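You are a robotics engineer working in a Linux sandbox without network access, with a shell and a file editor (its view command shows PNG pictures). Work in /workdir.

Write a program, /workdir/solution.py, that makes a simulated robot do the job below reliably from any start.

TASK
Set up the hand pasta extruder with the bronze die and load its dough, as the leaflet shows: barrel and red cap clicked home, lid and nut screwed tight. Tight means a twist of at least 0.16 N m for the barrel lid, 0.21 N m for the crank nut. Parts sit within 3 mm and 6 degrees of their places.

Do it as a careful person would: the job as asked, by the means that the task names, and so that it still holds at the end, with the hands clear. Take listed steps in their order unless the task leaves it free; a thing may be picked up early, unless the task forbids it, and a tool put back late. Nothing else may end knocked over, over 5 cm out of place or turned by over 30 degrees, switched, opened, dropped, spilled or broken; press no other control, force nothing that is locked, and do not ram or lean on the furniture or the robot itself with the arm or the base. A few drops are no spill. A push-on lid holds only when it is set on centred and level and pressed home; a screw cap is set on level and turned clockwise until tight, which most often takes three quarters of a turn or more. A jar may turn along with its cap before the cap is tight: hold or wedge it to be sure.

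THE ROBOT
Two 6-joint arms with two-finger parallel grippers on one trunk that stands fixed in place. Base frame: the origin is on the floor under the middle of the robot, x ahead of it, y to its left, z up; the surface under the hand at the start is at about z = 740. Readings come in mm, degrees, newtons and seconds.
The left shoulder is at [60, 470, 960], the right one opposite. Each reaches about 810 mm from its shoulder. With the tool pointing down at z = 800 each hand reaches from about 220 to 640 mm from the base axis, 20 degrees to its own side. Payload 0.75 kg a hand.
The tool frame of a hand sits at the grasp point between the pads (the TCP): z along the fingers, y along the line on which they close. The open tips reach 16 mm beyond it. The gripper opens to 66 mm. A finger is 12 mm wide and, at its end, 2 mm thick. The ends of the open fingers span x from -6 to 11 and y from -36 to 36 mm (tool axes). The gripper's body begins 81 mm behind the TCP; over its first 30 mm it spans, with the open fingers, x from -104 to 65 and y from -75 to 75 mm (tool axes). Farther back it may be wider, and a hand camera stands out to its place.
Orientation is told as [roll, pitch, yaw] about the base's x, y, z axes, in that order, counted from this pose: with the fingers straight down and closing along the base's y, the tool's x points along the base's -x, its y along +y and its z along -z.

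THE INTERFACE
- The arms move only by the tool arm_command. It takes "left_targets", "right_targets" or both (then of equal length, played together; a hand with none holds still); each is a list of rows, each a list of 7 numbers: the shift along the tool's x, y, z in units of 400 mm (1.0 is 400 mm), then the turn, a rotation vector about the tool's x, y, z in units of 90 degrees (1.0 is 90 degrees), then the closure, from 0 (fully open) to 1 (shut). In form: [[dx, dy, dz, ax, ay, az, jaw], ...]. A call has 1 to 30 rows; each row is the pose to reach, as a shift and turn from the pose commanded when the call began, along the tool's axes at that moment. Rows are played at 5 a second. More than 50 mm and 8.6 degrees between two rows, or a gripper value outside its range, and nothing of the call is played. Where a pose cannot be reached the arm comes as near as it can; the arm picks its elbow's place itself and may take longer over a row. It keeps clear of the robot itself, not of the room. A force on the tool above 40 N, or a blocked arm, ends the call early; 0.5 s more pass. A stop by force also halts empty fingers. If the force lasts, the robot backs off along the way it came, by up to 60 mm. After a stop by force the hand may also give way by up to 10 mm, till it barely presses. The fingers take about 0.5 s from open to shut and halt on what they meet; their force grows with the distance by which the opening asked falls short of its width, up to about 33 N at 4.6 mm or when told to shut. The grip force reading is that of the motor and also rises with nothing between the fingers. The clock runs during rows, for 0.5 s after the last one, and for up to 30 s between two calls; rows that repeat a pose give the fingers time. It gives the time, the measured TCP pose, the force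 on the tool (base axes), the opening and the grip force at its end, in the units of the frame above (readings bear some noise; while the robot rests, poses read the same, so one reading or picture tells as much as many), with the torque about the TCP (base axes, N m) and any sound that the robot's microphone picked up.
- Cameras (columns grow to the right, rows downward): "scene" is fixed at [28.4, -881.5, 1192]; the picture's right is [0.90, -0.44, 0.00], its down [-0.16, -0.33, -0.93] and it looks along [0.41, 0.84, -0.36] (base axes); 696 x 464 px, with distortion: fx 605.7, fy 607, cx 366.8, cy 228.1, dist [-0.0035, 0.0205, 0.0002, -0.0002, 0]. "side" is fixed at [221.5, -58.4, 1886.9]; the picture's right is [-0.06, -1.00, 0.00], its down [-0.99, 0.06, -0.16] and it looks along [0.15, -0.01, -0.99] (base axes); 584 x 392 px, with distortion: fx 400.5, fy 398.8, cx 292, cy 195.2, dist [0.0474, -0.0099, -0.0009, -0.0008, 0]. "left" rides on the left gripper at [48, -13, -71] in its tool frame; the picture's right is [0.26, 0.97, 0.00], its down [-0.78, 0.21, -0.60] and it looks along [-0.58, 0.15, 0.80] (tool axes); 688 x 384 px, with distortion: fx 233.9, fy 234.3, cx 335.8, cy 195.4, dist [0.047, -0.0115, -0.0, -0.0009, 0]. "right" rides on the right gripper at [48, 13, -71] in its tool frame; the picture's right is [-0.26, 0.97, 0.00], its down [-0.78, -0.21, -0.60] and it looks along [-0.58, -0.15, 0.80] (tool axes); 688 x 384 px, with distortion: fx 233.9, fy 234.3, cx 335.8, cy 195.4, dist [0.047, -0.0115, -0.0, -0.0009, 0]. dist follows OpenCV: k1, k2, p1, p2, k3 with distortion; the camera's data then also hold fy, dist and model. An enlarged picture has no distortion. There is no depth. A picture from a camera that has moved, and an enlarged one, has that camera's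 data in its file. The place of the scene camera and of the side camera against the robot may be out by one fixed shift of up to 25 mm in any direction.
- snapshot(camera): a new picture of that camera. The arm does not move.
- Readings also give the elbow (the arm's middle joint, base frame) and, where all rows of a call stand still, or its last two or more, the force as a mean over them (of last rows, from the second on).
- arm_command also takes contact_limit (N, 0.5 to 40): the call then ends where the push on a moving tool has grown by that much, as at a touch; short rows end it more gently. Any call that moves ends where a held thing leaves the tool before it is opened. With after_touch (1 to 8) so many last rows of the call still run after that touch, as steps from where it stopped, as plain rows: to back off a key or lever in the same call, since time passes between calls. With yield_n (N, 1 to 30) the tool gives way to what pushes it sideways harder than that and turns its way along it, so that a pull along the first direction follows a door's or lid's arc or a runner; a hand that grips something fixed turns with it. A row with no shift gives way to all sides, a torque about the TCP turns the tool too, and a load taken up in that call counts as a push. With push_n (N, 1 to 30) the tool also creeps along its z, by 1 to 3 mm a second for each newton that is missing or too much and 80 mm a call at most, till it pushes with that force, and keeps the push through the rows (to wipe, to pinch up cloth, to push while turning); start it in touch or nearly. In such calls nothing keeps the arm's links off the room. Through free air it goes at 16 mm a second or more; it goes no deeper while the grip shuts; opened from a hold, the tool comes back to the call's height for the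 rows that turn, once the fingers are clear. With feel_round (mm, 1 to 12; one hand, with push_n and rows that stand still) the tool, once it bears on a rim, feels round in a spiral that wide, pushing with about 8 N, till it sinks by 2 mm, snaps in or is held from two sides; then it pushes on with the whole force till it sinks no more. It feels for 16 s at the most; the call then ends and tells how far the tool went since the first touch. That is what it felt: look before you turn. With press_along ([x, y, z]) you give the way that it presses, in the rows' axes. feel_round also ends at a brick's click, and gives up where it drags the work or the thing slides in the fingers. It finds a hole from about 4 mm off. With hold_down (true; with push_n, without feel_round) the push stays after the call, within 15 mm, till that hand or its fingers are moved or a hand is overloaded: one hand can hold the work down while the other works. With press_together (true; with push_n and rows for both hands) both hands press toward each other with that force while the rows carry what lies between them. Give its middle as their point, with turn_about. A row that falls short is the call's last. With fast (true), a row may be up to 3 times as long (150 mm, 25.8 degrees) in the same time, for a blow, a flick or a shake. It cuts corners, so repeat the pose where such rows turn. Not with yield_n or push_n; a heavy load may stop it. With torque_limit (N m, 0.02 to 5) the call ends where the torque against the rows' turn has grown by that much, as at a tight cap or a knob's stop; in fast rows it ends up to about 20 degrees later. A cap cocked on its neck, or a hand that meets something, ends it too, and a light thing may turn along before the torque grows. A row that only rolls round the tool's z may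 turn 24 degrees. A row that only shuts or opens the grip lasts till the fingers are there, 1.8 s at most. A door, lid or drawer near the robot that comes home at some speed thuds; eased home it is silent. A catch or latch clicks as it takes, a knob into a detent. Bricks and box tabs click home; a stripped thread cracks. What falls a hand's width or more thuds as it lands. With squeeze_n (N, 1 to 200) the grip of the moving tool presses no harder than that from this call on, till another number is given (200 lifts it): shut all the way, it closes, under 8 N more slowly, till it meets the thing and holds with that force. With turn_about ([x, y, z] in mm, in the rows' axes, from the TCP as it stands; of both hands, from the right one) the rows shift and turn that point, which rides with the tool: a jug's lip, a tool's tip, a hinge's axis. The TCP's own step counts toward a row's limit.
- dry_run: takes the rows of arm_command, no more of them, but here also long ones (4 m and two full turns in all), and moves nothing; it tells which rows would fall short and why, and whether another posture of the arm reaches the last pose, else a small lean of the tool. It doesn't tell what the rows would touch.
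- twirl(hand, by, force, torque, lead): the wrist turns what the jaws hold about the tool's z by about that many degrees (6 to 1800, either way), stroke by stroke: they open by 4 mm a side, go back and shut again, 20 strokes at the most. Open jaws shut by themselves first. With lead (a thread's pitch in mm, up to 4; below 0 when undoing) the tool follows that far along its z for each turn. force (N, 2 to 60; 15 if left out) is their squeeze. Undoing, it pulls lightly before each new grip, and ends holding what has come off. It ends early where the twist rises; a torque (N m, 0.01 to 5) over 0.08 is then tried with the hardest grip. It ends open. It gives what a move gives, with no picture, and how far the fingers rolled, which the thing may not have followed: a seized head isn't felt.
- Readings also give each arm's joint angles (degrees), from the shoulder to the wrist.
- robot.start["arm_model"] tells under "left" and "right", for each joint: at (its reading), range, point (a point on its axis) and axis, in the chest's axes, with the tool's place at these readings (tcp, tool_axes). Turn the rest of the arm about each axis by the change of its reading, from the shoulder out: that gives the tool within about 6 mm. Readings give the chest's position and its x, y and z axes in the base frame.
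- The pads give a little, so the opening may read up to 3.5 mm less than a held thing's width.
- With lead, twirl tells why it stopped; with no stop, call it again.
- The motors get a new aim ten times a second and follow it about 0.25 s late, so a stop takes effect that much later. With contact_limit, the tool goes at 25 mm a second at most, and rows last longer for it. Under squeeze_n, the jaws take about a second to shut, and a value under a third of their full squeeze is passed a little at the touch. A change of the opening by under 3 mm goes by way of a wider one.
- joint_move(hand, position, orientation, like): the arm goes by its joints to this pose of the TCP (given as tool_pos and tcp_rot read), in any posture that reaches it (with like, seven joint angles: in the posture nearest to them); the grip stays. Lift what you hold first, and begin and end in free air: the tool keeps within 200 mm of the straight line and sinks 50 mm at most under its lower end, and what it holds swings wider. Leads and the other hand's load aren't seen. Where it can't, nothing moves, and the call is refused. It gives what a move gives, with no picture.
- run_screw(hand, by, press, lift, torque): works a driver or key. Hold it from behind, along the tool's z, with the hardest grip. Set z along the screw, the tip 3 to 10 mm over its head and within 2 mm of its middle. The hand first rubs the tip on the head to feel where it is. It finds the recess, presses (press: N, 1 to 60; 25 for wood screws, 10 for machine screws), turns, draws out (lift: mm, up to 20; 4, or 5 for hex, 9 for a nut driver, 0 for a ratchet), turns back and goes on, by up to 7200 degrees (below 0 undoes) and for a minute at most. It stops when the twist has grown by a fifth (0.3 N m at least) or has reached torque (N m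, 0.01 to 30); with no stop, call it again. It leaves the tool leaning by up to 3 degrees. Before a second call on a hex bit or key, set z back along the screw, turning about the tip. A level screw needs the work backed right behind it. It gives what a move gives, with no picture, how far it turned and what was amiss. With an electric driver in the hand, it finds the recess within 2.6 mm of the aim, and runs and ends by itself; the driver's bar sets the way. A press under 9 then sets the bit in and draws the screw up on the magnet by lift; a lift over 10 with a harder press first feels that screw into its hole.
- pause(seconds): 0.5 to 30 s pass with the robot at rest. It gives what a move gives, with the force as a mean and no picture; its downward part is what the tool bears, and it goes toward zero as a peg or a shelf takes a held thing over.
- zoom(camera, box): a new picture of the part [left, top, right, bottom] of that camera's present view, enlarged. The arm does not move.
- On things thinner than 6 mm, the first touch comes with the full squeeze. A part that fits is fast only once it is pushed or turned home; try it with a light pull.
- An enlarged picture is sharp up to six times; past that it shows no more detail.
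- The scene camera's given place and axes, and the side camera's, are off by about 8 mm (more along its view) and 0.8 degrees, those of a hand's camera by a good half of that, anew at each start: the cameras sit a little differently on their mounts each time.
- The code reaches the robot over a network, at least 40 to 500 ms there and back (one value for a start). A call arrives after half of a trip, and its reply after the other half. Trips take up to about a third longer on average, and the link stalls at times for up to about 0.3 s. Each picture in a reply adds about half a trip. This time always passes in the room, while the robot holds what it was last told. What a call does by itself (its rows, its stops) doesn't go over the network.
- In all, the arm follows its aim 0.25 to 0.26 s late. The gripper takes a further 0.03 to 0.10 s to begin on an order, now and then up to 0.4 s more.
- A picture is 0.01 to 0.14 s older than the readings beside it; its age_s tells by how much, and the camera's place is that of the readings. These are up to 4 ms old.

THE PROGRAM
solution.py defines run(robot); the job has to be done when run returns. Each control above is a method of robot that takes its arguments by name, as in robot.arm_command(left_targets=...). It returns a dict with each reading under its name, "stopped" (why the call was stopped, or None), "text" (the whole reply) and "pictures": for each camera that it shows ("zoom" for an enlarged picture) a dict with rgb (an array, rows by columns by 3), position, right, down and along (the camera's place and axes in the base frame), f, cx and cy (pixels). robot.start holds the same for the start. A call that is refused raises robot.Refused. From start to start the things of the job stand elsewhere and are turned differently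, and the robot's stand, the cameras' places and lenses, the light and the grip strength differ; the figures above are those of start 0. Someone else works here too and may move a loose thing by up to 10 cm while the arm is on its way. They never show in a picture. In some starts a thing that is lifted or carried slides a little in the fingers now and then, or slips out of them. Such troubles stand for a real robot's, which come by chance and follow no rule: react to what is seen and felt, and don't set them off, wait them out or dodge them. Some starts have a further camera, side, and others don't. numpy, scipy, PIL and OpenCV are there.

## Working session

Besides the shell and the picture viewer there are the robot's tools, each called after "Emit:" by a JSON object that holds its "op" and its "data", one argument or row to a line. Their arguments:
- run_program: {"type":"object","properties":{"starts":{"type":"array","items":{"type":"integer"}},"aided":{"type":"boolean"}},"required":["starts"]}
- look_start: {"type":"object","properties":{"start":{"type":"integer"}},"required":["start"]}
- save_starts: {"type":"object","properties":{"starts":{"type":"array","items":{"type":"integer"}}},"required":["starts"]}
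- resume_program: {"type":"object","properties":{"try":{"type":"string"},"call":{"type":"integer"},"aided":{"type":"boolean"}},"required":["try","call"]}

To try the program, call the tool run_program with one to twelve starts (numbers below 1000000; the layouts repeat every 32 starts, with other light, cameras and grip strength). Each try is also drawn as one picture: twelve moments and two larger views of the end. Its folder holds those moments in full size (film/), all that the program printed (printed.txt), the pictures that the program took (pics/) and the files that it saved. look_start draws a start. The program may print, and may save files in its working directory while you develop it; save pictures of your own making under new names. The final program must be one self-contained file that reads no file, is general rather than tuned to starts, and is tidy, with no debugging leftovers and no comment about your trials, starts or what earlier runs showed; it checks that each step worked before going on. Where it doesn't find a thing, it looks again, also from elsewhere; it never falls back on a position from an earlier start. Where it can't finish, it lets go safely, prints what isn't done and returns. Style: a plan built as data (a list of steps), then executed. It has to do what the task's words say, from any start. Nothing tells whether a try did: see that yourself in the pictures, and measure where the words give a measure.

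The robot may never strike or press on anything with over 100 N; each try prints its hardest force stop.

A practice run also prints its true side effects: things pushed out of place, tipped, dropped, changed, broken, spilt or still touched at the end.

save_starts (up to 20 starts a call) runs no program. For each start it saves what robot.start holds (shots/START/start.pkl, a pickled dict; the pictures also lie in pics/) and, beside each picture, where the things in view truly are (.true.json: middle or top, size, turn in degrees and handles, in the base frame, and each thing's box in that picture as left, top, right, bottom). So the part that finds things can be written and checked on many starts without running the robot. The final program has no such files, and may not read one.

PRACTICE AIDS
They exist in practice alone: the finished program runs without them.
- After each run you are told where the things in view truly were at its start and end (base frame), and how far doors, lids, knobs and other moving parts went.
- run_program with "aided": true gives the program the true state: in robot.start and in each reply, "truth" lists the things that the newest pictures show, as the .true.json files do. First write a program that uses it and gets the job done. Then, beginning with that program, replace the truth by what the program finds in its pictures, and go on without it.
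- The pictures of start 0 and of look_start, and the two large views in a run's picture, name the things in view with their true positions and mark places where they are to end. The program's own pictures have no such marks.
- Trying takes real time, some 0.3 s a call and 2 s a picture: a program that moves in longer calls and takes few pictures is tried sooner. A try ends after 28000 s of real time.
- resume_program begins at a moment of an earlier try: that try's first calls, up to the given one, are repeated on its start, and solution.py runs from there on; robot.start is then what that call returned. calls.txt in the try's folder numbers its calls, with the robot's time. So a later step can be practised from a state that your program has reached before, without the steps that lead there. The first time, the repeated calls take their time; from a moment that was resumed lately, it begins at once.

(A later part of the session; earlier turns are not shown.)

```bash
cd /workdir && cat src/85_fitting.py
```

```text
# ---------------------------------------------------------------- fitting a part

HOVER = 14.0
PLAY = {"barrel": loose(0.15, 0.15, 1, 1), "auger": loose(0.2, 0.15, 0.2, 4), "crank": loose(0.5, 0.3, 2, 3),
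        "wire arm": loose(0.2, 0.2, 1, 4)}
SWINGING = ("wire arm", "auger", "crank")


def measure(cell, views, part, play, least=0.4):
    """Fits all that is built so far, and one more part, to the views. Returns how well that part is confirmed.

    A poor fit is tried again with a wider reach; one that is confirmed by less than `least` is discarded.
    """
    built = list(dict.fromkeys(cell.built + [part]))
    free = {thing: PLAY[thing.name] for thing in built if thing.name in PLAY} | {part: doubt(part, *play)}
    cameras = {view.camera: CAMERA_DOUBT for view in views}
    before = {body: body.local for body in free | cameras}
    fits = []
    start = part.pose  #dev
    for scale, reaches, enough in ((0.5, (1.8,), 0.93), (1, (4, 2), 0.75), (4, (7, 5, 3, 2), 0.7), (6, (13, 9, 5, 3, 2), 0)):
        fit(list(itertools.product(views, built)), {body: scale * free[body] for body in free} | cameras,
            (*reaches, 1, 0.6))
        support = confirmed(views, [part])
        worth = np.mean([confirmed([view], [part], 0.15) for view in views]) + confirmed(views, built) - scale / 200
        fits.append((worth, support, {body: body.local for body in before}))
        for body in before:
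            body.local = before[body]
        if support > enough:
            break
    _, support, best = max(fits, key=first)
    for body in best if support >= least else ():
        body.local = best[body]
    log('  measure', part.name, gap(start, part.pose), 'sup', *[f[1] for f in fits], f"lean {lean(cell['barrel'].pose):.1f}" if cell['barrel'].rides else ''); show('m' + part.name, views, [part] + [b for b in built if b is not part])  #dev
    return support


def look_on(hand, points, distance, tools, ignore):
    """Takes the other hand to where it sees the points from the side while this one works at the given poses."""
    other, across = hand.other, (points.mean(0) - hand.camera.pose[:3, 3]) * [1, 1, 0]
    ghosts = [body for tool in tools + [tools[0] @ shift(z=-STAND_OFF)] for body in hand.ghost(tool)]
    other.open()
    other.travel(other.vantage(points, distance, 20, across, ignore=ignore, avoid=ghosts))


class Put:
    """The step of putting a part on its seat, given in the frame of its base.

    `catches` are the heights over the seat at which it may catch on its way down; `radius` is that of the joint.
    A part that has to click is pressed with each of the `forces` until it does. It may end `leeway` mm
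    off its seat and tilted by `slant` degrees.
    """

    def __init__(self, part, base, seat, catches, radius, forces=(), way=None, leeway=2.3, slant=4.5):
        self.leeway, self.slant = leeway, slant
        self.names, self.seat, self.catches, self.radius, self.forces = (part, base), seat, catches, radius, forces
        self.way = np.array(way or [shift(z=catches[0] / 2), shift(z=catches[0] + 25)])

    @property
    def goal(self):
        return self.base.pose @ self.seat

    @property
    def height(self):
        return gap(self.goal, self.part.pose)[2]

    def joint(self, height):
        """Points round the place where the part's foot is at a given height."""
        rim = [(self.radius, 0, height + z) for z in (-20, -10, -3, 5, 14, 25)]
        return carry(self.goal @ turn("z", ALL_ROUND[::6]), rim).reshape(-1, 3)

    def __call__(self, cell):
        self.cell, (self.part, self.base) = cell, (cell[name] for name in self.names)
        if self.part in cell.missing:
            self.seek()
        if self.part.rides or self.miss < 1 and (not self.forces or self.clicked):
            return self.part.ride(self.base)
        self.offer()
        try:
            self.insert()
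            self.press()
        except Trouble:
            for step in self.way[self.way[:, 2, 3] > self.height]:
                bring(self.hand, step @ self.goal)
            raise
        release(self.hand)
        self.verify()

    @property
    def miss(self):
        """How far the part is from its seat, as a share of what is allowed."""
        off, period, middle = inv(self.goal) @ self.part.pose, self.part.kind.period, self.part.shape.middle
        shifts, spin = [off[:3, 3]], 0
        if self.part.name not in SWINGING:
            shifts, spin = shifts + [carry(off, middle) - middle], period and wrap(bearing(off[:, 0]), period)
        return max(norm(shifts, axis=1).max() / self.leeway, lean(off) / self.slant, abs(spin) / 4)

    @property
    def clicked(self):
        return self.cell.heard.rfind("snap") > self.cell.heard.rfind("pop")

    @property
    def astray(self):
        return norm(gap(self.goal, self.part.pose)[:2])

    def seek(self):
        """Looks for a part that was lost: on its seat, if it was lost near it, else on the table."""
        part = self.part
        if self.astray < 40:
            poses = [self.goal @ shift(z=height) for height in (0, 4, *self.catches)] + [part.pose]
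            points = carry(np.array(poses), part.kind.probes).reshape(-1, 3)
            for slope in (40, 60):
                if match([look_at(self.cell, points, 220, slope).zoom(points, 12)], part, (3, 5, 10, 10), poses):
                    return self.cell.note(part)
        find_again(self.cell, part)

    def offer(self):
        """Brings the part over its seat, with the other hand's camera looking on."""
        part, there = self.part, self.astray < 15 and self.height > -8
        self.hand = hand = fetch(self.cell, part, self.goal, self.way, np.array([shift(z=3)]) if there else None)
        if there and self.astray < 15:
            self.seat = min(part.kind.twins(self.seat), key=lambda seat: norm(self.base.pose @ seat - part.pose))
        else:
            self.seat = inv(self.base.pose) @ best_twin(hand, self.goal, self.way)
            go(hand, self.way[-1] @ self.goal @ inv(part.local))
        tool = self.goal @ inv(part.local)
        look_on(hand, self.joint(self.catches[-1]), 200, [tool, self.way[0] @ tool], [part])
        check_hold(hand)

    def views(self, points):
        """Views of the part and of some points from both hands."""
        hand = self.hand
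        views = [looker.zoom(np.r_[self.part.points, points], 8) for looker in (hand, hand.other)]
        if self.part.shape.radius > 45:
            views.append(hand.other.zoom(points, 8))
            views[-1].camera = views[-2].camera
        return views

    def gauge(self):
        """Measures the held part against those that it is to join."""
        views = self.views(np.r_[self.joint(self.height), self.joint(self.catches[-1])])
        if measure(self.cell, views, self.part, IN_HAND, SEEN) < SEEN:
            check_hold(self.hand)
            measure(self.cell, views, self.part, IN_HAND)

    def get_past(self, catch):
        """Lowers the part past a place where it may catch; if it does, lifts it and aims anew."""
        hand, part, offset = self.hand, self.part, np.zeros(2)
        for attempt in range(9):
            if self.height < max(catch - 5, catch / 2):
                return
            if attempt:
                bring(hand, shift(*offset) @ self.goal @ shift(z=catch + HOVER), 6, via=[shift(z=6) @ part.pose])
                self.gauge()
            edge = shift(*offset) @ self.goal @ shift(z=catch)
            bring(hand, edge @ shift(z=-9), 3, via=[edge @ shift(z=0.6 * (self.height - catch))])
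            miss = gap(self.goal @ shift(z=self.height), part.pose)
            log('  peck', catch, self.height, miss, 'offset', offset)  #dev
            offset = np.clip(offset - 0.5 * miss[:2], -3, 3)
            self.gauge()
        raise Trouble(f"the {part.name} does not go on")

    def insert(self):
        """Lowers the part to its seat, or to where it has to be pressed."""
        for catches in [self.catches] + [self.catches[-1:]] * 2:
            bring(self.hand, self.goal @ shift(z=catches[0] + HOVER), 6)
            self.gauge()
            for catch in catches:
                self.get_past(catch)
            if self.height > 1:
                bring(self.hand, self.goal @ shift(z=-1), 4)
                self.gauge()
            log('  down', gap(self.goal, self.part.pose))  #dev
            if self.height < (7.5 if self.forces else 4.5):
                return
        raise Trouble(f"the {self.part.name} jams")

    def press(self):
        for force in self.forces:
            if self.clicked:
                break
            bring(self.hand, self.goal, 3, force * DOWN)
            log('  press', force, gap(self.goal, self.part.pose))  #dev

    def verify(self):
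        """Measures the part that has been let go. If it seems amiss, both hands have a second look."""
        part, cell = self.part, self.cell
        part.ride(self.base)
        for again in (False, True):
            part.local = self.seat
            points = np.r_[part.points, self.joint(0)]
            views = look_with_both(cell, points, 200, 30, [part]) if again else self.views(self.joint(0))
            support = measure(cell, views, part, (1, 2, 2, 3))
            log('  VERIFY', part.name, gap(self.goal, part.pose), self.miss, support, brief(part.name))  #dev
            if support >= 0.5 and self.miss < 1 and (not self.forces or self.clicked or self.height < 1):
                return
        part.ride(None)
        cell.note(part, found=bool(support >= SEEN))
        raise Trouble(f"the {part.name} is not on its seat")


class Key(Put):
    """The step of putting the crank on the auger's square, pointing to the left and toward the robot."""

    def offer(self):
        seats = self.base.kind.twins(self.seat)
        self.seat = seats[np.abs(wrap(bearing((self.base.pose @ seats)[:, :, 0]) - 125)).argmin()]
        super().offer()


class Load(Put):
    """The step of letting a ball go in the mouth of the funnel, so that it comes to lie at a given height in the hopper."""

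    def __init__(self, part, height):
        super().__init__(part, "barrel", HOPPER @ shift(z=133), (6,), 26)
        self.rest = HOPPER @ shift(z=height)

    def insert(self):
        hand, poses = self.hand, self.goal @ np.array([shift(z=-depth) for depth in range(14)])
        self.gauge()
        postures = hand.linkage.joints(poses @ inv(self.part.local))
        clear = hand.room(postures, self.cell.but(self.part), hand.grip.opening) > 3
        bring(hand, poses[np.minimum.accumulate(clear[1:]).sum()], 5)
        log('  down', gap(self.goal, self.part.pose))  #dev

    def loaded(self):
        """Looks down the hopper for the ball."""
        part, last = self.part, self.part.pose
        part.ride(self.base)
        part.local = self.rest
        top = part.points[part.points[:, 2] > part.middle[2]]
        view = look_at(self.cell, top, 200, 90, ignore=[part]).zoom(top, 20)
        there = bool(measure(self.cell, [view], part, (1.5, 2, 0.1, 0.1)) > 0.5)
        log('  VERIFY', part.name, gap(self.base.pose @ self.rest, part.pose), there, true('ball'))  #dev
        self.cell.note(part, there)
        if not there:
            part.ride(None)
            part.pose = last
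        return there

    def seek(self):
        if not (self.astray < 40 and self.loaded()):
            find_again(self.cell, self.part)

    def verify(self):
        if not self.loaded():
            raise Trouble(f"the {self.part.name} is not in the hopper")


# ---------------------------------------------------------------- turning things

def workable(hand, path, things, opening):
    """Which postures of a path are in easy reach, clear of the things, and near the one before."""
    fine = hand.linkage.slack(path) > 4
    if fine.any():
        fine[fine] = hand.room(path[fine], things, opening) > 1
    fine[1:] &= ~(np.abs(np.diff(path, axis=0)).max(1) > 20)
    return fine


def lead(cell, part, knob, angle):
    """Takes a swinging part's knob loosely between the left fingers and leads it to an angle on the stand."""
    hand, stand = cell.hands[0], cell["stand"]
    axis = shift(*part.pose[:3, 3]) @ turn("z", bearing(stand.pose[:, 0]))
    start = angle + wrap(bearing((inv(axis) @ part.pose)[:, 0]) - angle)
    angles = np.linspace(start, angle, int(abs(start - angle) / 5) + 2)
    choices = []
    for heading, tilt in itertools.product((0, 165, 180, 195, 210), range(20, 76, 5)):
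        tool = pointing(knob.place, heading, tilt) @ shift(-2, 0, -4)
        paths = [hand.linkage.joints(axis @ turn("z", angles) @ tool @ shift(z=-back)) for back in (0, STAND_OFF)]
        if all(workable(hand, path, cell.but(part), knob.opening).all() for path in paths):
            choices.append((hand.strain(np.array(paths)).max() - tilt / 20 + (wrap(heading, 180) / 25) ** 2, tool))
    if not choices:
        raise Trouble(f"the {part.name} cannot be led round")
    tool = min(choices, key=first)[1]
    log('lead', start, 180 - lean(tool), bearing(tool[:, 2]))  #dev
    go(hand, axis @ turn("z", start) @ tool @ shift(z=-STAND_OFF))
    hand.engage(knob)
    close_in(hand, axis @ turn("z", start) @ tool, 4)
    hand.open(knob.width + 2)
    swing(hand, axis, tool, angle, 3)
    hub = part.rides if part.rides.name in PLAY else part
    hub.local = hub.local @ turn("z", angle - start)


class Screw:
    """The step of screwing the lid down, stroke by stroke. It runs freely for about `run` degrees."""

    FIRM = 0.55    # a reading of the twist in N m that leaves a good margin over the joints' friction

    def __init__(self, part, seat, pitch, run):
        self.name, self.seat, self.pitch, self.run = part, seat, pitch, run

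    def __call__(self, cell):
        self.cell, self.part = cell, cell[self.name]
        part, grip = self.part, self.part.kind.grips[0]
        self.hand, self.tool, low, high = self.prepare()
        hand, middle = self.hand, (low + high) / 2
        log('screw', hand.side, 180 - lean(self.tool), low, high)  #dev
        hand.travel(hand.linkage.joints(self.pose(middle) @ shift(z=-STAND_OFF)))
        hand.engage(grip)
        close_in(hand, self.pose(middle))
        while self.run > 10:
            self.regrip(high)
            angle = min(high - low, self.run)
            self.run -= angle
            try:
                swing(hand, self.axis, self.tool, high - angle, 7, torque_limit=0.45)
            except Stopped:
                self.run = min(self.run, 2 * angle)
            self.sink(angle)
            hand.open(grip.opening)
        self.tighten(low, high)
        swing(hand, self.axis, self.tool, middle, 7)
        release(hand)
        support = measure(cell, [hand.zoom(part.points, 25)], part, (0.1, 1.5, 0.1, 0.1))
        log('  VERIFY', part.name, part.local[2, 3] - self.seat, support, brief(part.name, 'auger', 'barrel'))  #dev
        if support < 0.55 or abs(part.local[2, 3] - self.seat) > 2:
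            raise Trouble(f"the {part.name} is not down")

    def prepare(self):
        stroke = self.best_stroke(self.cell.hands)
        park(stroke[0].other)
        return stroke

    @property
    def axis(self):
        return self.cell["stand"].pose @ shift(z=self.part.pose[2, 3] - TABLE)

    @property
    def off_plumb(self):
        return (self.part.pose - self.axis)[:2, 3]

    def pose(self, heading):
        return self.axis @ turn("z", heading) @ self.tool

    def sink(self, angle):
        self.part.local = shift(z=max(self.part.local[2, 3] - self.pitch * angle / 360, self.seat))

    def best_stroke(self, hands, avoid=()):
        """The hand, its tool pose and its lowest and highest heading for the best stroke round the part."""
        grip, headings, strokes = self.part.kind.grips[0], np.arange(-150, 151, 2.5), []
        things = self.cell.but(self.part) + list(avoid)
        for hand, tool in itertools.product(hands, grip.poses[(TILTS >= 30) & (TILTS <= 90), 0]):
            paths = [hand.linkage.joints(self.axis @ turn("z", headings) @ tool @ shift(z=-back)) for back in (0, 25)]
            fine = np.all([workable(hand, path, things, grip.opening) for path in paths], 0)
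            fine &= np.abs(headings - bearing((self.axis - hand.linkage.shoulder)[:, 3])) < 70
            for low, high in stretches(fine):
                way_in = self.axis @ turn("z", headings[(low + high) // 2]) @ tool @ RETREAT
                if workable(hand, hand.linkage.joints(way_in), things, grip.opening).all():
                    worth = min(headings[high] - headings[low], 120) + lean(tool) / 4
                    strokes.append((worth, hand, tool, headings[low], headings[high]))
        if not strokes:
            raise Trouble(f"the {self.name} is out of reach")
        return max(strokes, key=first)[1:]

    def regrip(self, heading):
        """Swings the open fingers round to a heading and shuts them on the part where it is seen."""
        hand, part, offset = self.hand, self.part, np.zeros(3)
        for attempt in range(5):
            axis = shift(*offset) @ shift(*self.off_plumb) @ self.axis
            if attempt:
                swing(hand, axis, self.tool, heading - 20, 7)
            swing(hand, axis, self.tool, heading - 2 * attempt, 7)
            if measure(self.cell, [hand.zoom(part.points, 20)], part, (0.05, 0.1, 0.1, 0.1)) < 0.5:
                raise Trouble(f"the {part.name} is not on its thread")
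            miss = gap(hand.tool.pose, shift(*self.off_plumb) @ self.pose(heading))[:3]
            log('  stroke', self.run, miss, brief(part.name, 'auger'))  #dev
            if norm(miss) < 3 + 0.6 * attempt:
                return grasp(hand, part)
            offset += np.clip(0.4 * miss, -2, 2)
        raise Trouble(f"the {hand.side} hand does not get there")

    def tighten(self, low, high):
        """Turns on by small steps until the twist is firm."""
        hand = self.hand
        for _ in range(int(600 / (high - low))):
            self.regrip(high)
            for heading in np.arange(high - 4, low, -4):
                hand.glide(self.pose(heading))
                self.sink(4)
                hand.zoom(); log('  tighten', heading, hand.reply['torque'][2], hand.width, brief(self.name))  #dev
                if hand.reply["torque"][2] > self.FIRM:
                    return hand.open(hand.grip.opening)
            hand.open(hand.grip.opening)
        raise Trouble(f"the {self.name} does not get tight")


class ScrewNut(Screw):
    """The step of screwing the nut down while the other hand keeps the crank, and so the auger, from turning."""

    STIFF = 0.12    # N m; from this twist on it is some 100 degrees to the thread's end

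    def __call__(self, cell):
        super().__call__(cell)
        release(self.hand.other)

    def prepare(self):
        left, right = self.cell.hands
        lead(self.cell, self.cell["crank"], CRANK_KNOB, CRANK_END + 3)
        return self.best_stroke([right], left.bodies)

    def tighten(self, low, high):
        """Turns on to the thread's end, where the fingers slide on the nut.

        The twist is told by how far the crank pushes the other hand aside. The turning hand pushes back
        with the same force, so that the barrel is not levered out of its ring.
        """
        hand, holder, crank = self.hand, self.hand.other, self.cell["crank"]
        rest, push = holder.tool.pose, -crank.pose[:3, 1]
        high = min(high, bearing(crank.pose[:, 0]) + 15)
        low, stiff = max(low, high - 55), 0
        for _ in range(int(900 / (high - low))):
            self.regrip(high)
            force = 0.0
            for heading in np.arange(high - 9, low, -9):
                hand.glide(shift(*hand.softness @ push * force) @ self.pose(heading))
                self.sink(9)
                yielded = gap(rest, holder.tool.pose)[:3] @ push / (push @ holder.softness @ push)
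                force = np.clip(yielded + min(2 * yielded, 0.8), 0, 4)
                stiff += 9 * (force * HANDLE[0, 3] / 1000 > self.STIFF)
                hand.cell.robot.zoom(camera='scene',box=[0,0,696,464]); log('  tighten', heading, force * .086, stiff, hand.reply['torque'][2], hand.width, brief(self.name, 'auger'))  #dev
                if hand.width < hand.grip.width - 2.2:
                    break
            hand.glide(self.pose(heading + 3 * force))
            hand.open(hand.grip.opening)
            if stiff > 170:
                return
        raise Trouble("the nut does not get tight")


CRANK_KNOB, CRANK_END = Grip((86.5, 0, 42), 21.8, play=12), 90.0
WIRE_KNOB, WIRE_END = Grip((134.6, 0, 12), 14.8, play=10), 164.5
```

```bash
cd /workdir && cat src/87_checking.py src/90_plan.py src/75_parts_finding.py
```

```text
# ---------------------------------------------------------------- before and after the fitting

def putting_steps():
    return [step for _, step in PLAN if isinstance(step, Put)]


def bring_out(cell):
    """Moves the parts to the front that the growing extruder would wall in before their turn has come."""
    steps = putting_steps()
    parts, walled = [cell[step.names[0]] for step in steps], []
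    things, lying = list(cell.things), [part.pose for part in parts]
    cell.things[:] = [thing for thing in things if thing not in parts]
    sooner = [least_of(efforts(cell, part, part.pose, LIFT)) for part in parts]
    for step, part, now in zip(steps, parts, sooner):
        later = least_of(efforts(cell, part, part.pose, LIFT))
        walled += [part] * bool(later > max(now + 2, HARD - 2))
        if later > 4: log('walled', part.name, now, later)  #dev
        part.pose = cell[step.names[1]].pose @ step.seat
        cell.note(part)
    cell.things[:] = things
    for part, pose in zip(parts, lying):
        part.pose = pose
    for part in walled:
        make_room(cell, part, part.pose, LIFT)
        set_aside(cell, part)


def measure_plumb(cell, views):
    """How far the top of the extruder stands off the ring's axis."""
    if measure(cell, views, cell["barrel"], (0.15, 0.3, 2, 1)) < 0.5:
        raise Trouble("the extruder is not made out")
    offset = cell["nut"].middle[:2] - cell["stand"].pose[:2, 3]
    log('  plumb', offset, brief('nut'))  #dev
    return offset


def straighten(cell, within=1.6):
    """Sets the barrel upright by its lid, as the work on it may have tilted it in the ring."""
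    step, points = Screw("lid", 0, 0, 0), np.concatenate([cell[name].points for name in ("barrel", "nut", "pan")])
    step.cell, step.part = cell, cell["lid"]
    for attempt in range(4):
        if norm(measure_plumb(cell, look_with_both(cell, points, 280, 35, cell.built))) < within + 0.2 * attempt:
            return
        hand, step.tool, low, high = step.prepare()
        pose = step.pose((low + high) / 2)
        go(hand, shift(*step.off_plumb) @ pose @ shift(z=-STAND_OFF))
        look_on(hand, points, 280, [pose], cell.built)
        hand.engage(step.part.kind.grips[0])
        close_in(hand, shift(*step.off_plumb) @ pose)
        grasp(hand, step.part)
        for round_ in range(10):
            hand.glide(pose, 2, 14 * DOWN)
            offset = measure_plumb(cell, [looker.zoom(points, 10) for looker in cell.hands])
            if norm(offset) < 0.8 + 0.07 * round_:
                break
            pose = shift(*-0.5 * offset) @ pose
        release(hand)
    raise Trouble("the barrel stays tilted")


def sight_swing(cell, part, knob):
    """Finds the angle on the stand at which a swinging part stands."""
    for span in (30, 90, 180):
        poses = part.pose @ turn("z", np.arange(-span, span, 1.0))
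        points = carry(poses[::span // 6], [knob.place + 24 * UP, knob.place * [1, 1, 0], (0, 0, 0)]).reshape(-1, 3)
        views = look_with_both(cell, points, 260, 55, [part])
        if match(views, part, (1, 1, 2, 3), [sweep(part, views, poses, 0)[1]], 0.65):
            return bearing((inv(cell["stand"].pose) @ part.pose)[:, 0])
    raise Trouble(f"the {part.name} is not made out")


def align(cell, within=2.6):
    """Leads the crank and the wire arm to where the leaflet shows them."""
    for part, knob, end in ((cell["crank"], CRANK_KNOB, CRANK_END), (cell["wire arm"], WIRE_KNOB, WIRE_END)):
        for attempt in range(4):
            miss = wrap(sight_swing(cell, part, knob) - end)
            log('align', miss, brief(part.name))  #dev
            if abs(miss) < within + 0.3 * attempt:
                break
            lead(cell, part, knob, end - 0.6 * np.sign(miss))
            release(cell.hands[0])
        else:
            raise Trouble(f"the {part.name} stays askew")


def check_all(cell):
    """Looks the finished extruder over and puts right what has been disturbed since it was fitted."""
    steps = [step for step in putting_steps() if step.part.name in ("pan", "funnel", "pusher")]
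    for step in steps:
        step(cell)
    align(cell, 4)
    straighten(cell, 2.2)
    for step in steps:
        measure(cell, [hand.zoom(step.part.points, 20) for hand in cell.hands], step.part, (2, 2, 3, 3), SEEN)
        log('  final', step.part.name, step.miss, brief(step.part.name))  #dev
        if step.miss > 1.2:
            step.part.ride(None)
            raise Trouble(f"the {step.part.name} has shifted")


def stand_back(cell):
    for hand in cell.hands:
        park(hand)
# ---------------------------------------------------------------- the plan

PLAN = [
    ("look over the table and calibrate the arms", get_bearings),
    ("find the parts", survey),
    ("bring out the parts that lie close behind the stand", bring_out),
    ("slide the pan under the ring", Put("pan", "stand", shift(-8.6, 0, RAILS) @ turn("z", 90), (4.5,), 55,
                                         way=[shift(z=18), shift(-50, 0, 18), shift(-105, 0, 20)], slant=1.5)),
    ("hang the wire arm on the post", Put("wire arm", "stand", POST @ shift(z=52.2) @ turn("z", WIRE_END), (31.1,), 9)),
    ("lay the bronze die in the ring", Put("die", "stand", shift(z=69.3), (21.7,), 30)),
    ("click the red cap on the post", Put("cap", "stand", POST @ shift(z=72.6), (10.3,), 9, (6, 10, 14, 20))),
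    ("click the barrel into the ring", Put("barrel", "stand", shift(z=77) @ turn("z", -90), (14,), 32, (12, 16, 20, 26))),
    ("set the funnel on the hopper", Put("funnel", "barrel", HOPPER @ shift(z=97), (8,), 25)),
    ("lower the auger into the barrel", Put("auger", "barrel", shift(z=14) @ turn("z", 135), (136,), 26, leeway=2.8)),
    ("set the lid on the barrel", Put("lid", "barrel", shift(z=147.1), (55, 29.5, 9), 30)),
    ("screw the lid tight", Screw("lid", 138.1, 3, 1050)),
    ("put the crank on the auger", Key("crank", "auger", shift(z=155.1), (33.7, 20.5), 11, leeway=4, slant=9)),
    ("set the nut on the auger", Put("nut", "auger", shift(z=183.1), (5.3,), 14)),
    ("screw the nut tight", ScrewNut("nut", 176.7, 1, 2190)),
    ("turn the crank and the wire arm to their places", align),
    ("stand the barrel upright", straighten),
    ("load the first dough ball", Load("first ball", 31)),
    ("load the second dough ball", Load("second ball", 59.5)),
    ("put the pusher on the dough", Put("pusher", "barrel", HOPPER @ shift(z=87), (46, 18), 26, leeway=2.6)),
    ("check the whole extruder", check_all),
    ("take the hands away", stand_back),
]
ATTEMPTS = 7
MISHAPS = (Trouble, ValueError, IndexError, cv2.error)    # the last three: a reckoning failed on odd data


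def free_hands(cell):
    for hand in cell.hands * 3:
        with contextlib.suppress(*MISHAPS):
            let_go(hand)


def carry_out(cell, step):
    """Does a step, starting it anew after each mishap. Returns the last trouble if it never works."""
    cell.heard = ""
    for hand in cell.hands:
        hand.tried.clear()
    for _ in range(ATTEMPTS):
        try:
            step(cell)
            return None
        except MISHAPS as trouble:
            last = trouble
            mishap(cell, trouble)  #dev
            free_hands(cell)
    return last


def run(robot):
    cell = Cell(robot)
    for done, (text, step) in enumerate(PLAN):
        log('STEP', text)  #dev
        trouble = carry_out(cell, step)
        save(cell, text)  #dev
        if trouble:
            carry_out(cell, stand_back)
            print(f"Could not {text}: {trouble}.")
            print("Not done: " + "; ".join(text for text, _ in PLAN[done:]) + ".")
            return
    print("The extruder is set up and loaded.")
# ---------------------------------------------------------------- finding the parts

CAMERA_DOUBT = loose(0.7, 0.7, 0.15, 0.15)
SEEN = 0.6    # the share of a model's edges that a close look has to confirm


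def doubt(part, across, up, tip, spin):
    """The covariance of a part's pose; a round part is kept from turning about its axis."""
    covariance = loose(across, up, tip, spin)
    if not part.kind.period:
        axis = part.pose[:3, 2]
        keep = np.eye(3) - 0.999 * (np.eye(3) if part.kind is KINDS["ball"] else np.outer(axis, axis))
        covariance[3:, 3:] = keep @ covariance[3:, 3:] @ keep
    return covariance


def at_rest(part):
    """How far off the known pose of a part may be that lies somewhere."""
    return 8, 2, 0.3 if lean(part.pose) < 2 and part.pose[2, 3] < TABLE + 4 else 2, 8


def match(views, part, play, poses, least=SEEN):
    """Fits a part to the views from each of the poses and keeps the best fit. Tells whether the views confirm it."""
    before, cameras, fits = part.pose, {view.camera: view.camera.pose for view in views[1:]}, []
    for pose in poses:
        part.pose = pose
        fit([(view, part) for view in views], {part: doubt(part, *play)} | dict.fromkeys(cameras, CAMERA_DOUBT),
            (8, 5, 3, 1.5, 0.8)[play[0] < 5:])
        fits.append((confirmed(views, [part], 0.25) - min(0.003 * norm(gap(poses[0], part.pose)), 0.06), part.pose))
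        for camera, place in cameras.items():
            camera.pose = place
    support, pose = max(fits, key=first)
    part.pose = pose; log('  sight', part.name, gap(before, part.pose), support, len(poses), len(views)); show('sight' + part.name, views, [part])  #dev
    part.pose = pose if support >= least else before
    return support >= least


def sight(hand, part, play):
    """Looks at a part from where the hand is and corrects its pose. Tells whether it was seen there."""
    return match([hand.zoom(part.points, 12)], part, play, [part.pose])


def look_at(cell, points, distance, slope, **wishes):
    """Takes the hand on that side to where it sees the points."""
    hand = max(cell.hands, key=lambda hand: own_side(hand, points.mean(0))[1])
    if norm((hand.other.tool.middle - points.mean(0))[:2]) < 330:
        park(hand.other)
    hand.open()
    go(hand, hand.linkage.tool(hand.vantage(points, distance, slope, **wishes)))
    return hand


def look_with_both(cell, points, distance, slope, ignore):
    """Views of the points from both hands, at about right angles to each other."""
    across = None
    for hand in cell.hands:
        hand.open()
        hand.travel(hand.vantage(points, distance, slope, across, [hand.joints], ignore))
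        across = (points.mean(0) - hand.camera.pose[:3, 3]) * [1, 1, 0]
    return [hand.zoom(points, 10) for hand in cell.hands]


def sweep(ghost, views, poses, half):
    """Slides a model over the table from each of the poses. Returns the (score, pose) that most edges agree with."""
    steps = np.array(list(itertools.product(*[np.arange(-half, half + 1, 3.0)] * 2, [0])))
    best, before = (-np.inf, None), ghost.pose
    for pose in poses:
        ghost.pose, total, count = pose, np.zeros(len(steps)), 0.6
        for view in views:
            line = Outline(view, ghost, 90)
            if len(line.rows) > 3:
                line.project()
                pixels = np.clip(view.project(line.points + steps[:, None])[0] + 0.5, 0, view.size - 1).astype(int)
                facing = np.int32(bearing(line.across) / 22.5 + 8.5) % 8
                total += line.share * view.grain[facing, pixels[..., 1], pixels[..., 0]].mean(1)
                count += line.share
        best = max(best, (total.max() / count / 100, shift(*steps[total.argmax()]) @ pose), key=first)
    ghost.pose = before
    return best


class Search:
    """The search for loose things in some wide views of a stretch of the table."""

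    def __init__(self, cell, views, middle=None, half=(280, 600)):
        self.cell, self.views, self.palettes = cell, views, [Palette(view, cell["stand"]) for view in views]
        self.middle, self.half = carry(cell["stand"].pose, (30, 0, 0)) if middle is None else middle, np.array(half)
        for thing in list(cell.things):
            self.know(thing)

    def know(self, thing):
        for palette in self.palettes:
            palette.leave_out(thing)
            palette.view.screens += [thing] * (thing not in palette.view.screens)
        self.cell.note(thing)

    def views_of(self, ghost):
        return sorted(self.views, key=lambda view: -Outline(view, ghost, 30).share / norm(view.eye - ghost.middle))[:6]

    def refine(self, ghost, tip):
        fit([(view, ghost) for view in self.views_of(ghost)], {ghost: doubt(ghost, 5, 3, tip, 6)}, (7, 5, 3), 120)

    def find_leaflet(self):
        leaflet = Part("leaflet", self.cell["stand"].pose @ shift(210))
        leaflet.pose = sweep(leaflet, self.views_of(leaflet)[::2], leaflet.pose @ turn("z", range(-10, 11, 2)), 150)[1]
        self.refine(leaflet, 0.1)
        self.know(leaflet)

    def spots(self, kind, rests, count):
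        """Places that have the colour of a thing, the likeliest first."""
        found = [choice for rest in rests for choice in places(kind, rest, self.palettes, self.middle, self.half, count)]
        spots = []
        for _, pose in sorted(found, key=first, reverse=True):
            spot = np.r_[carry(pose, kind.shape.middle)[:2], TABLE]
            if all(norm(spot - other) > 35 for other in spots):
                spots.append(spot)
        return spots[:count]

    def guesses(self, part, rests, spots, half, step=9):
        """Poses near the spots that agree with the views' edges: sure ones at once, the best of the others at last."""
        ghost, unsure = Part(part.name, part.pose), []
        poses = np.array([turn("z", yaw) @ shift(*-carry(rest, part.shape.middle)[:2]) @ rest for rest in rests
                          for yaw in range(0, 360 if part.kind.period or 1 < lean(rest) < 179 else 1, step)])
        for spot in spots:
            ghost.pose = shift(*spot) @ poses[0]
            score, pose = sweep(ghost, self.views_of(ghost)[::2], shift(*spot) @ poses, half)
            log('  guess', part.name, spot, score, carry(pose, part.shape.middle), lean(pose))  #dev
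            if score > 0.3:
                yield pose
            elif score > 0.12:
                unsure.append((score, pose))
        yield from (pose for _, pose in sorted(unsure, key=first, reverse=True)[:3])

    def find(self, part, poses, tip=0.5):
        """Has a close look at each pose until the part is seen there. Tells whether it was."""
        for pose in poses:
            ghost = Part(part.name, pose)
            self.refine(ghost, tip)
            others = [thing for thing in self.cell.things if thing.name not in ("block", "wall")]
            inside = np.any([thing.distance(ghost.points) < 2 for thing in others], 0)
            hits, seen = sum(palette.count(part.kind.colour, ghost.points) for palette in self.palettes)
            log('  check', part.name, inside.mean(), hits / max(seen, 1))  #dev
            if inside.mean() < 0.55 and hits >= 0.2 * seen:
                if sight(look_at(self.cell, ghost.points, 260, 55), ghost, at_rest(ghost)):
                    part.pose = ghost.pose
                    self.know(part)
                    return True
        return False

    def quickly(self, part):
        rests = part.kind.rests[:3 if part.name in ("barrel", "crank") else 1]
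        return self.find(part, self.guesses(part, rests, self.spots(part.kind, rests, 3), 45))

    def thoroughly(self, part, spots=()):
        rests = part.kind.rests
        return self.find(part, self.guesses(part, rests, self.spots(part.kind, rests, 5 - len(spots)) + list(spots), 66))

    def as_leaning(self, part):
        rolls = range(0, part.kind.period or 1, 30)
        rests = [part.kind.lowered(turn("x", tip) @ turn("z", roll)) for tip in (15, 35, 55, 72) for roll in rolls]
        return self.find(part, self.guesses(part, rests, self.spots(part.kind, part.kind.rests, 3), 54, 15), 10)


def survey(cell):
    """Finds all that is on the table."""
    search = Search(cell, cell.views)
    if not cell["leaflet"]:
        search.find_leaflet()
    for look in (search.quickly, search.thoroughly, search.as_leaning):
        cell.missing = [part for part in list(cell.missing) if not look(part) and part.kind.grips]
    for part in list(cell.missing):
        find_again(cell, part)
    cell.floor, cell.views = TABLE, []


def find_again(cell, part):
    """Looks for a missing part round where it was last known, and then all over the table."""
    last, views = np.r_[part.middle[:2], TABLE], []
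    for hand in cell.hands:
        hand.rise()
    cell.floor = TABLE + 2 * part.shape.radius
    try:
        area, postures = last + carry(turn("z", ALL_ROUND[::2]), [(40, 0, 5), (110, 0, 5)]).reshape(-1, 3), []
        for _ in range(5):
            hand = look_at(cell, area, 320, 65, unlike=postures)
            postures.append(hand.joints)
            views.append(hand.zoom())
        near = Search(cell, views, last, 170)
        on_stand = [last + RAILS * UP] if norm(last - cell["stand"].middle) < 190 else []
        if not near.thoroughly(part, [last] + on_stand):
            far = Search(cell, views + [view for hand in cell.hands for _, view in overlook(hand)])
            if not (far.thoroughly(part) or near.as_leaning(part)):
                raise Trouble(f"the {part.name} is not found")
    finally:
        cell.floor = TABLE
```

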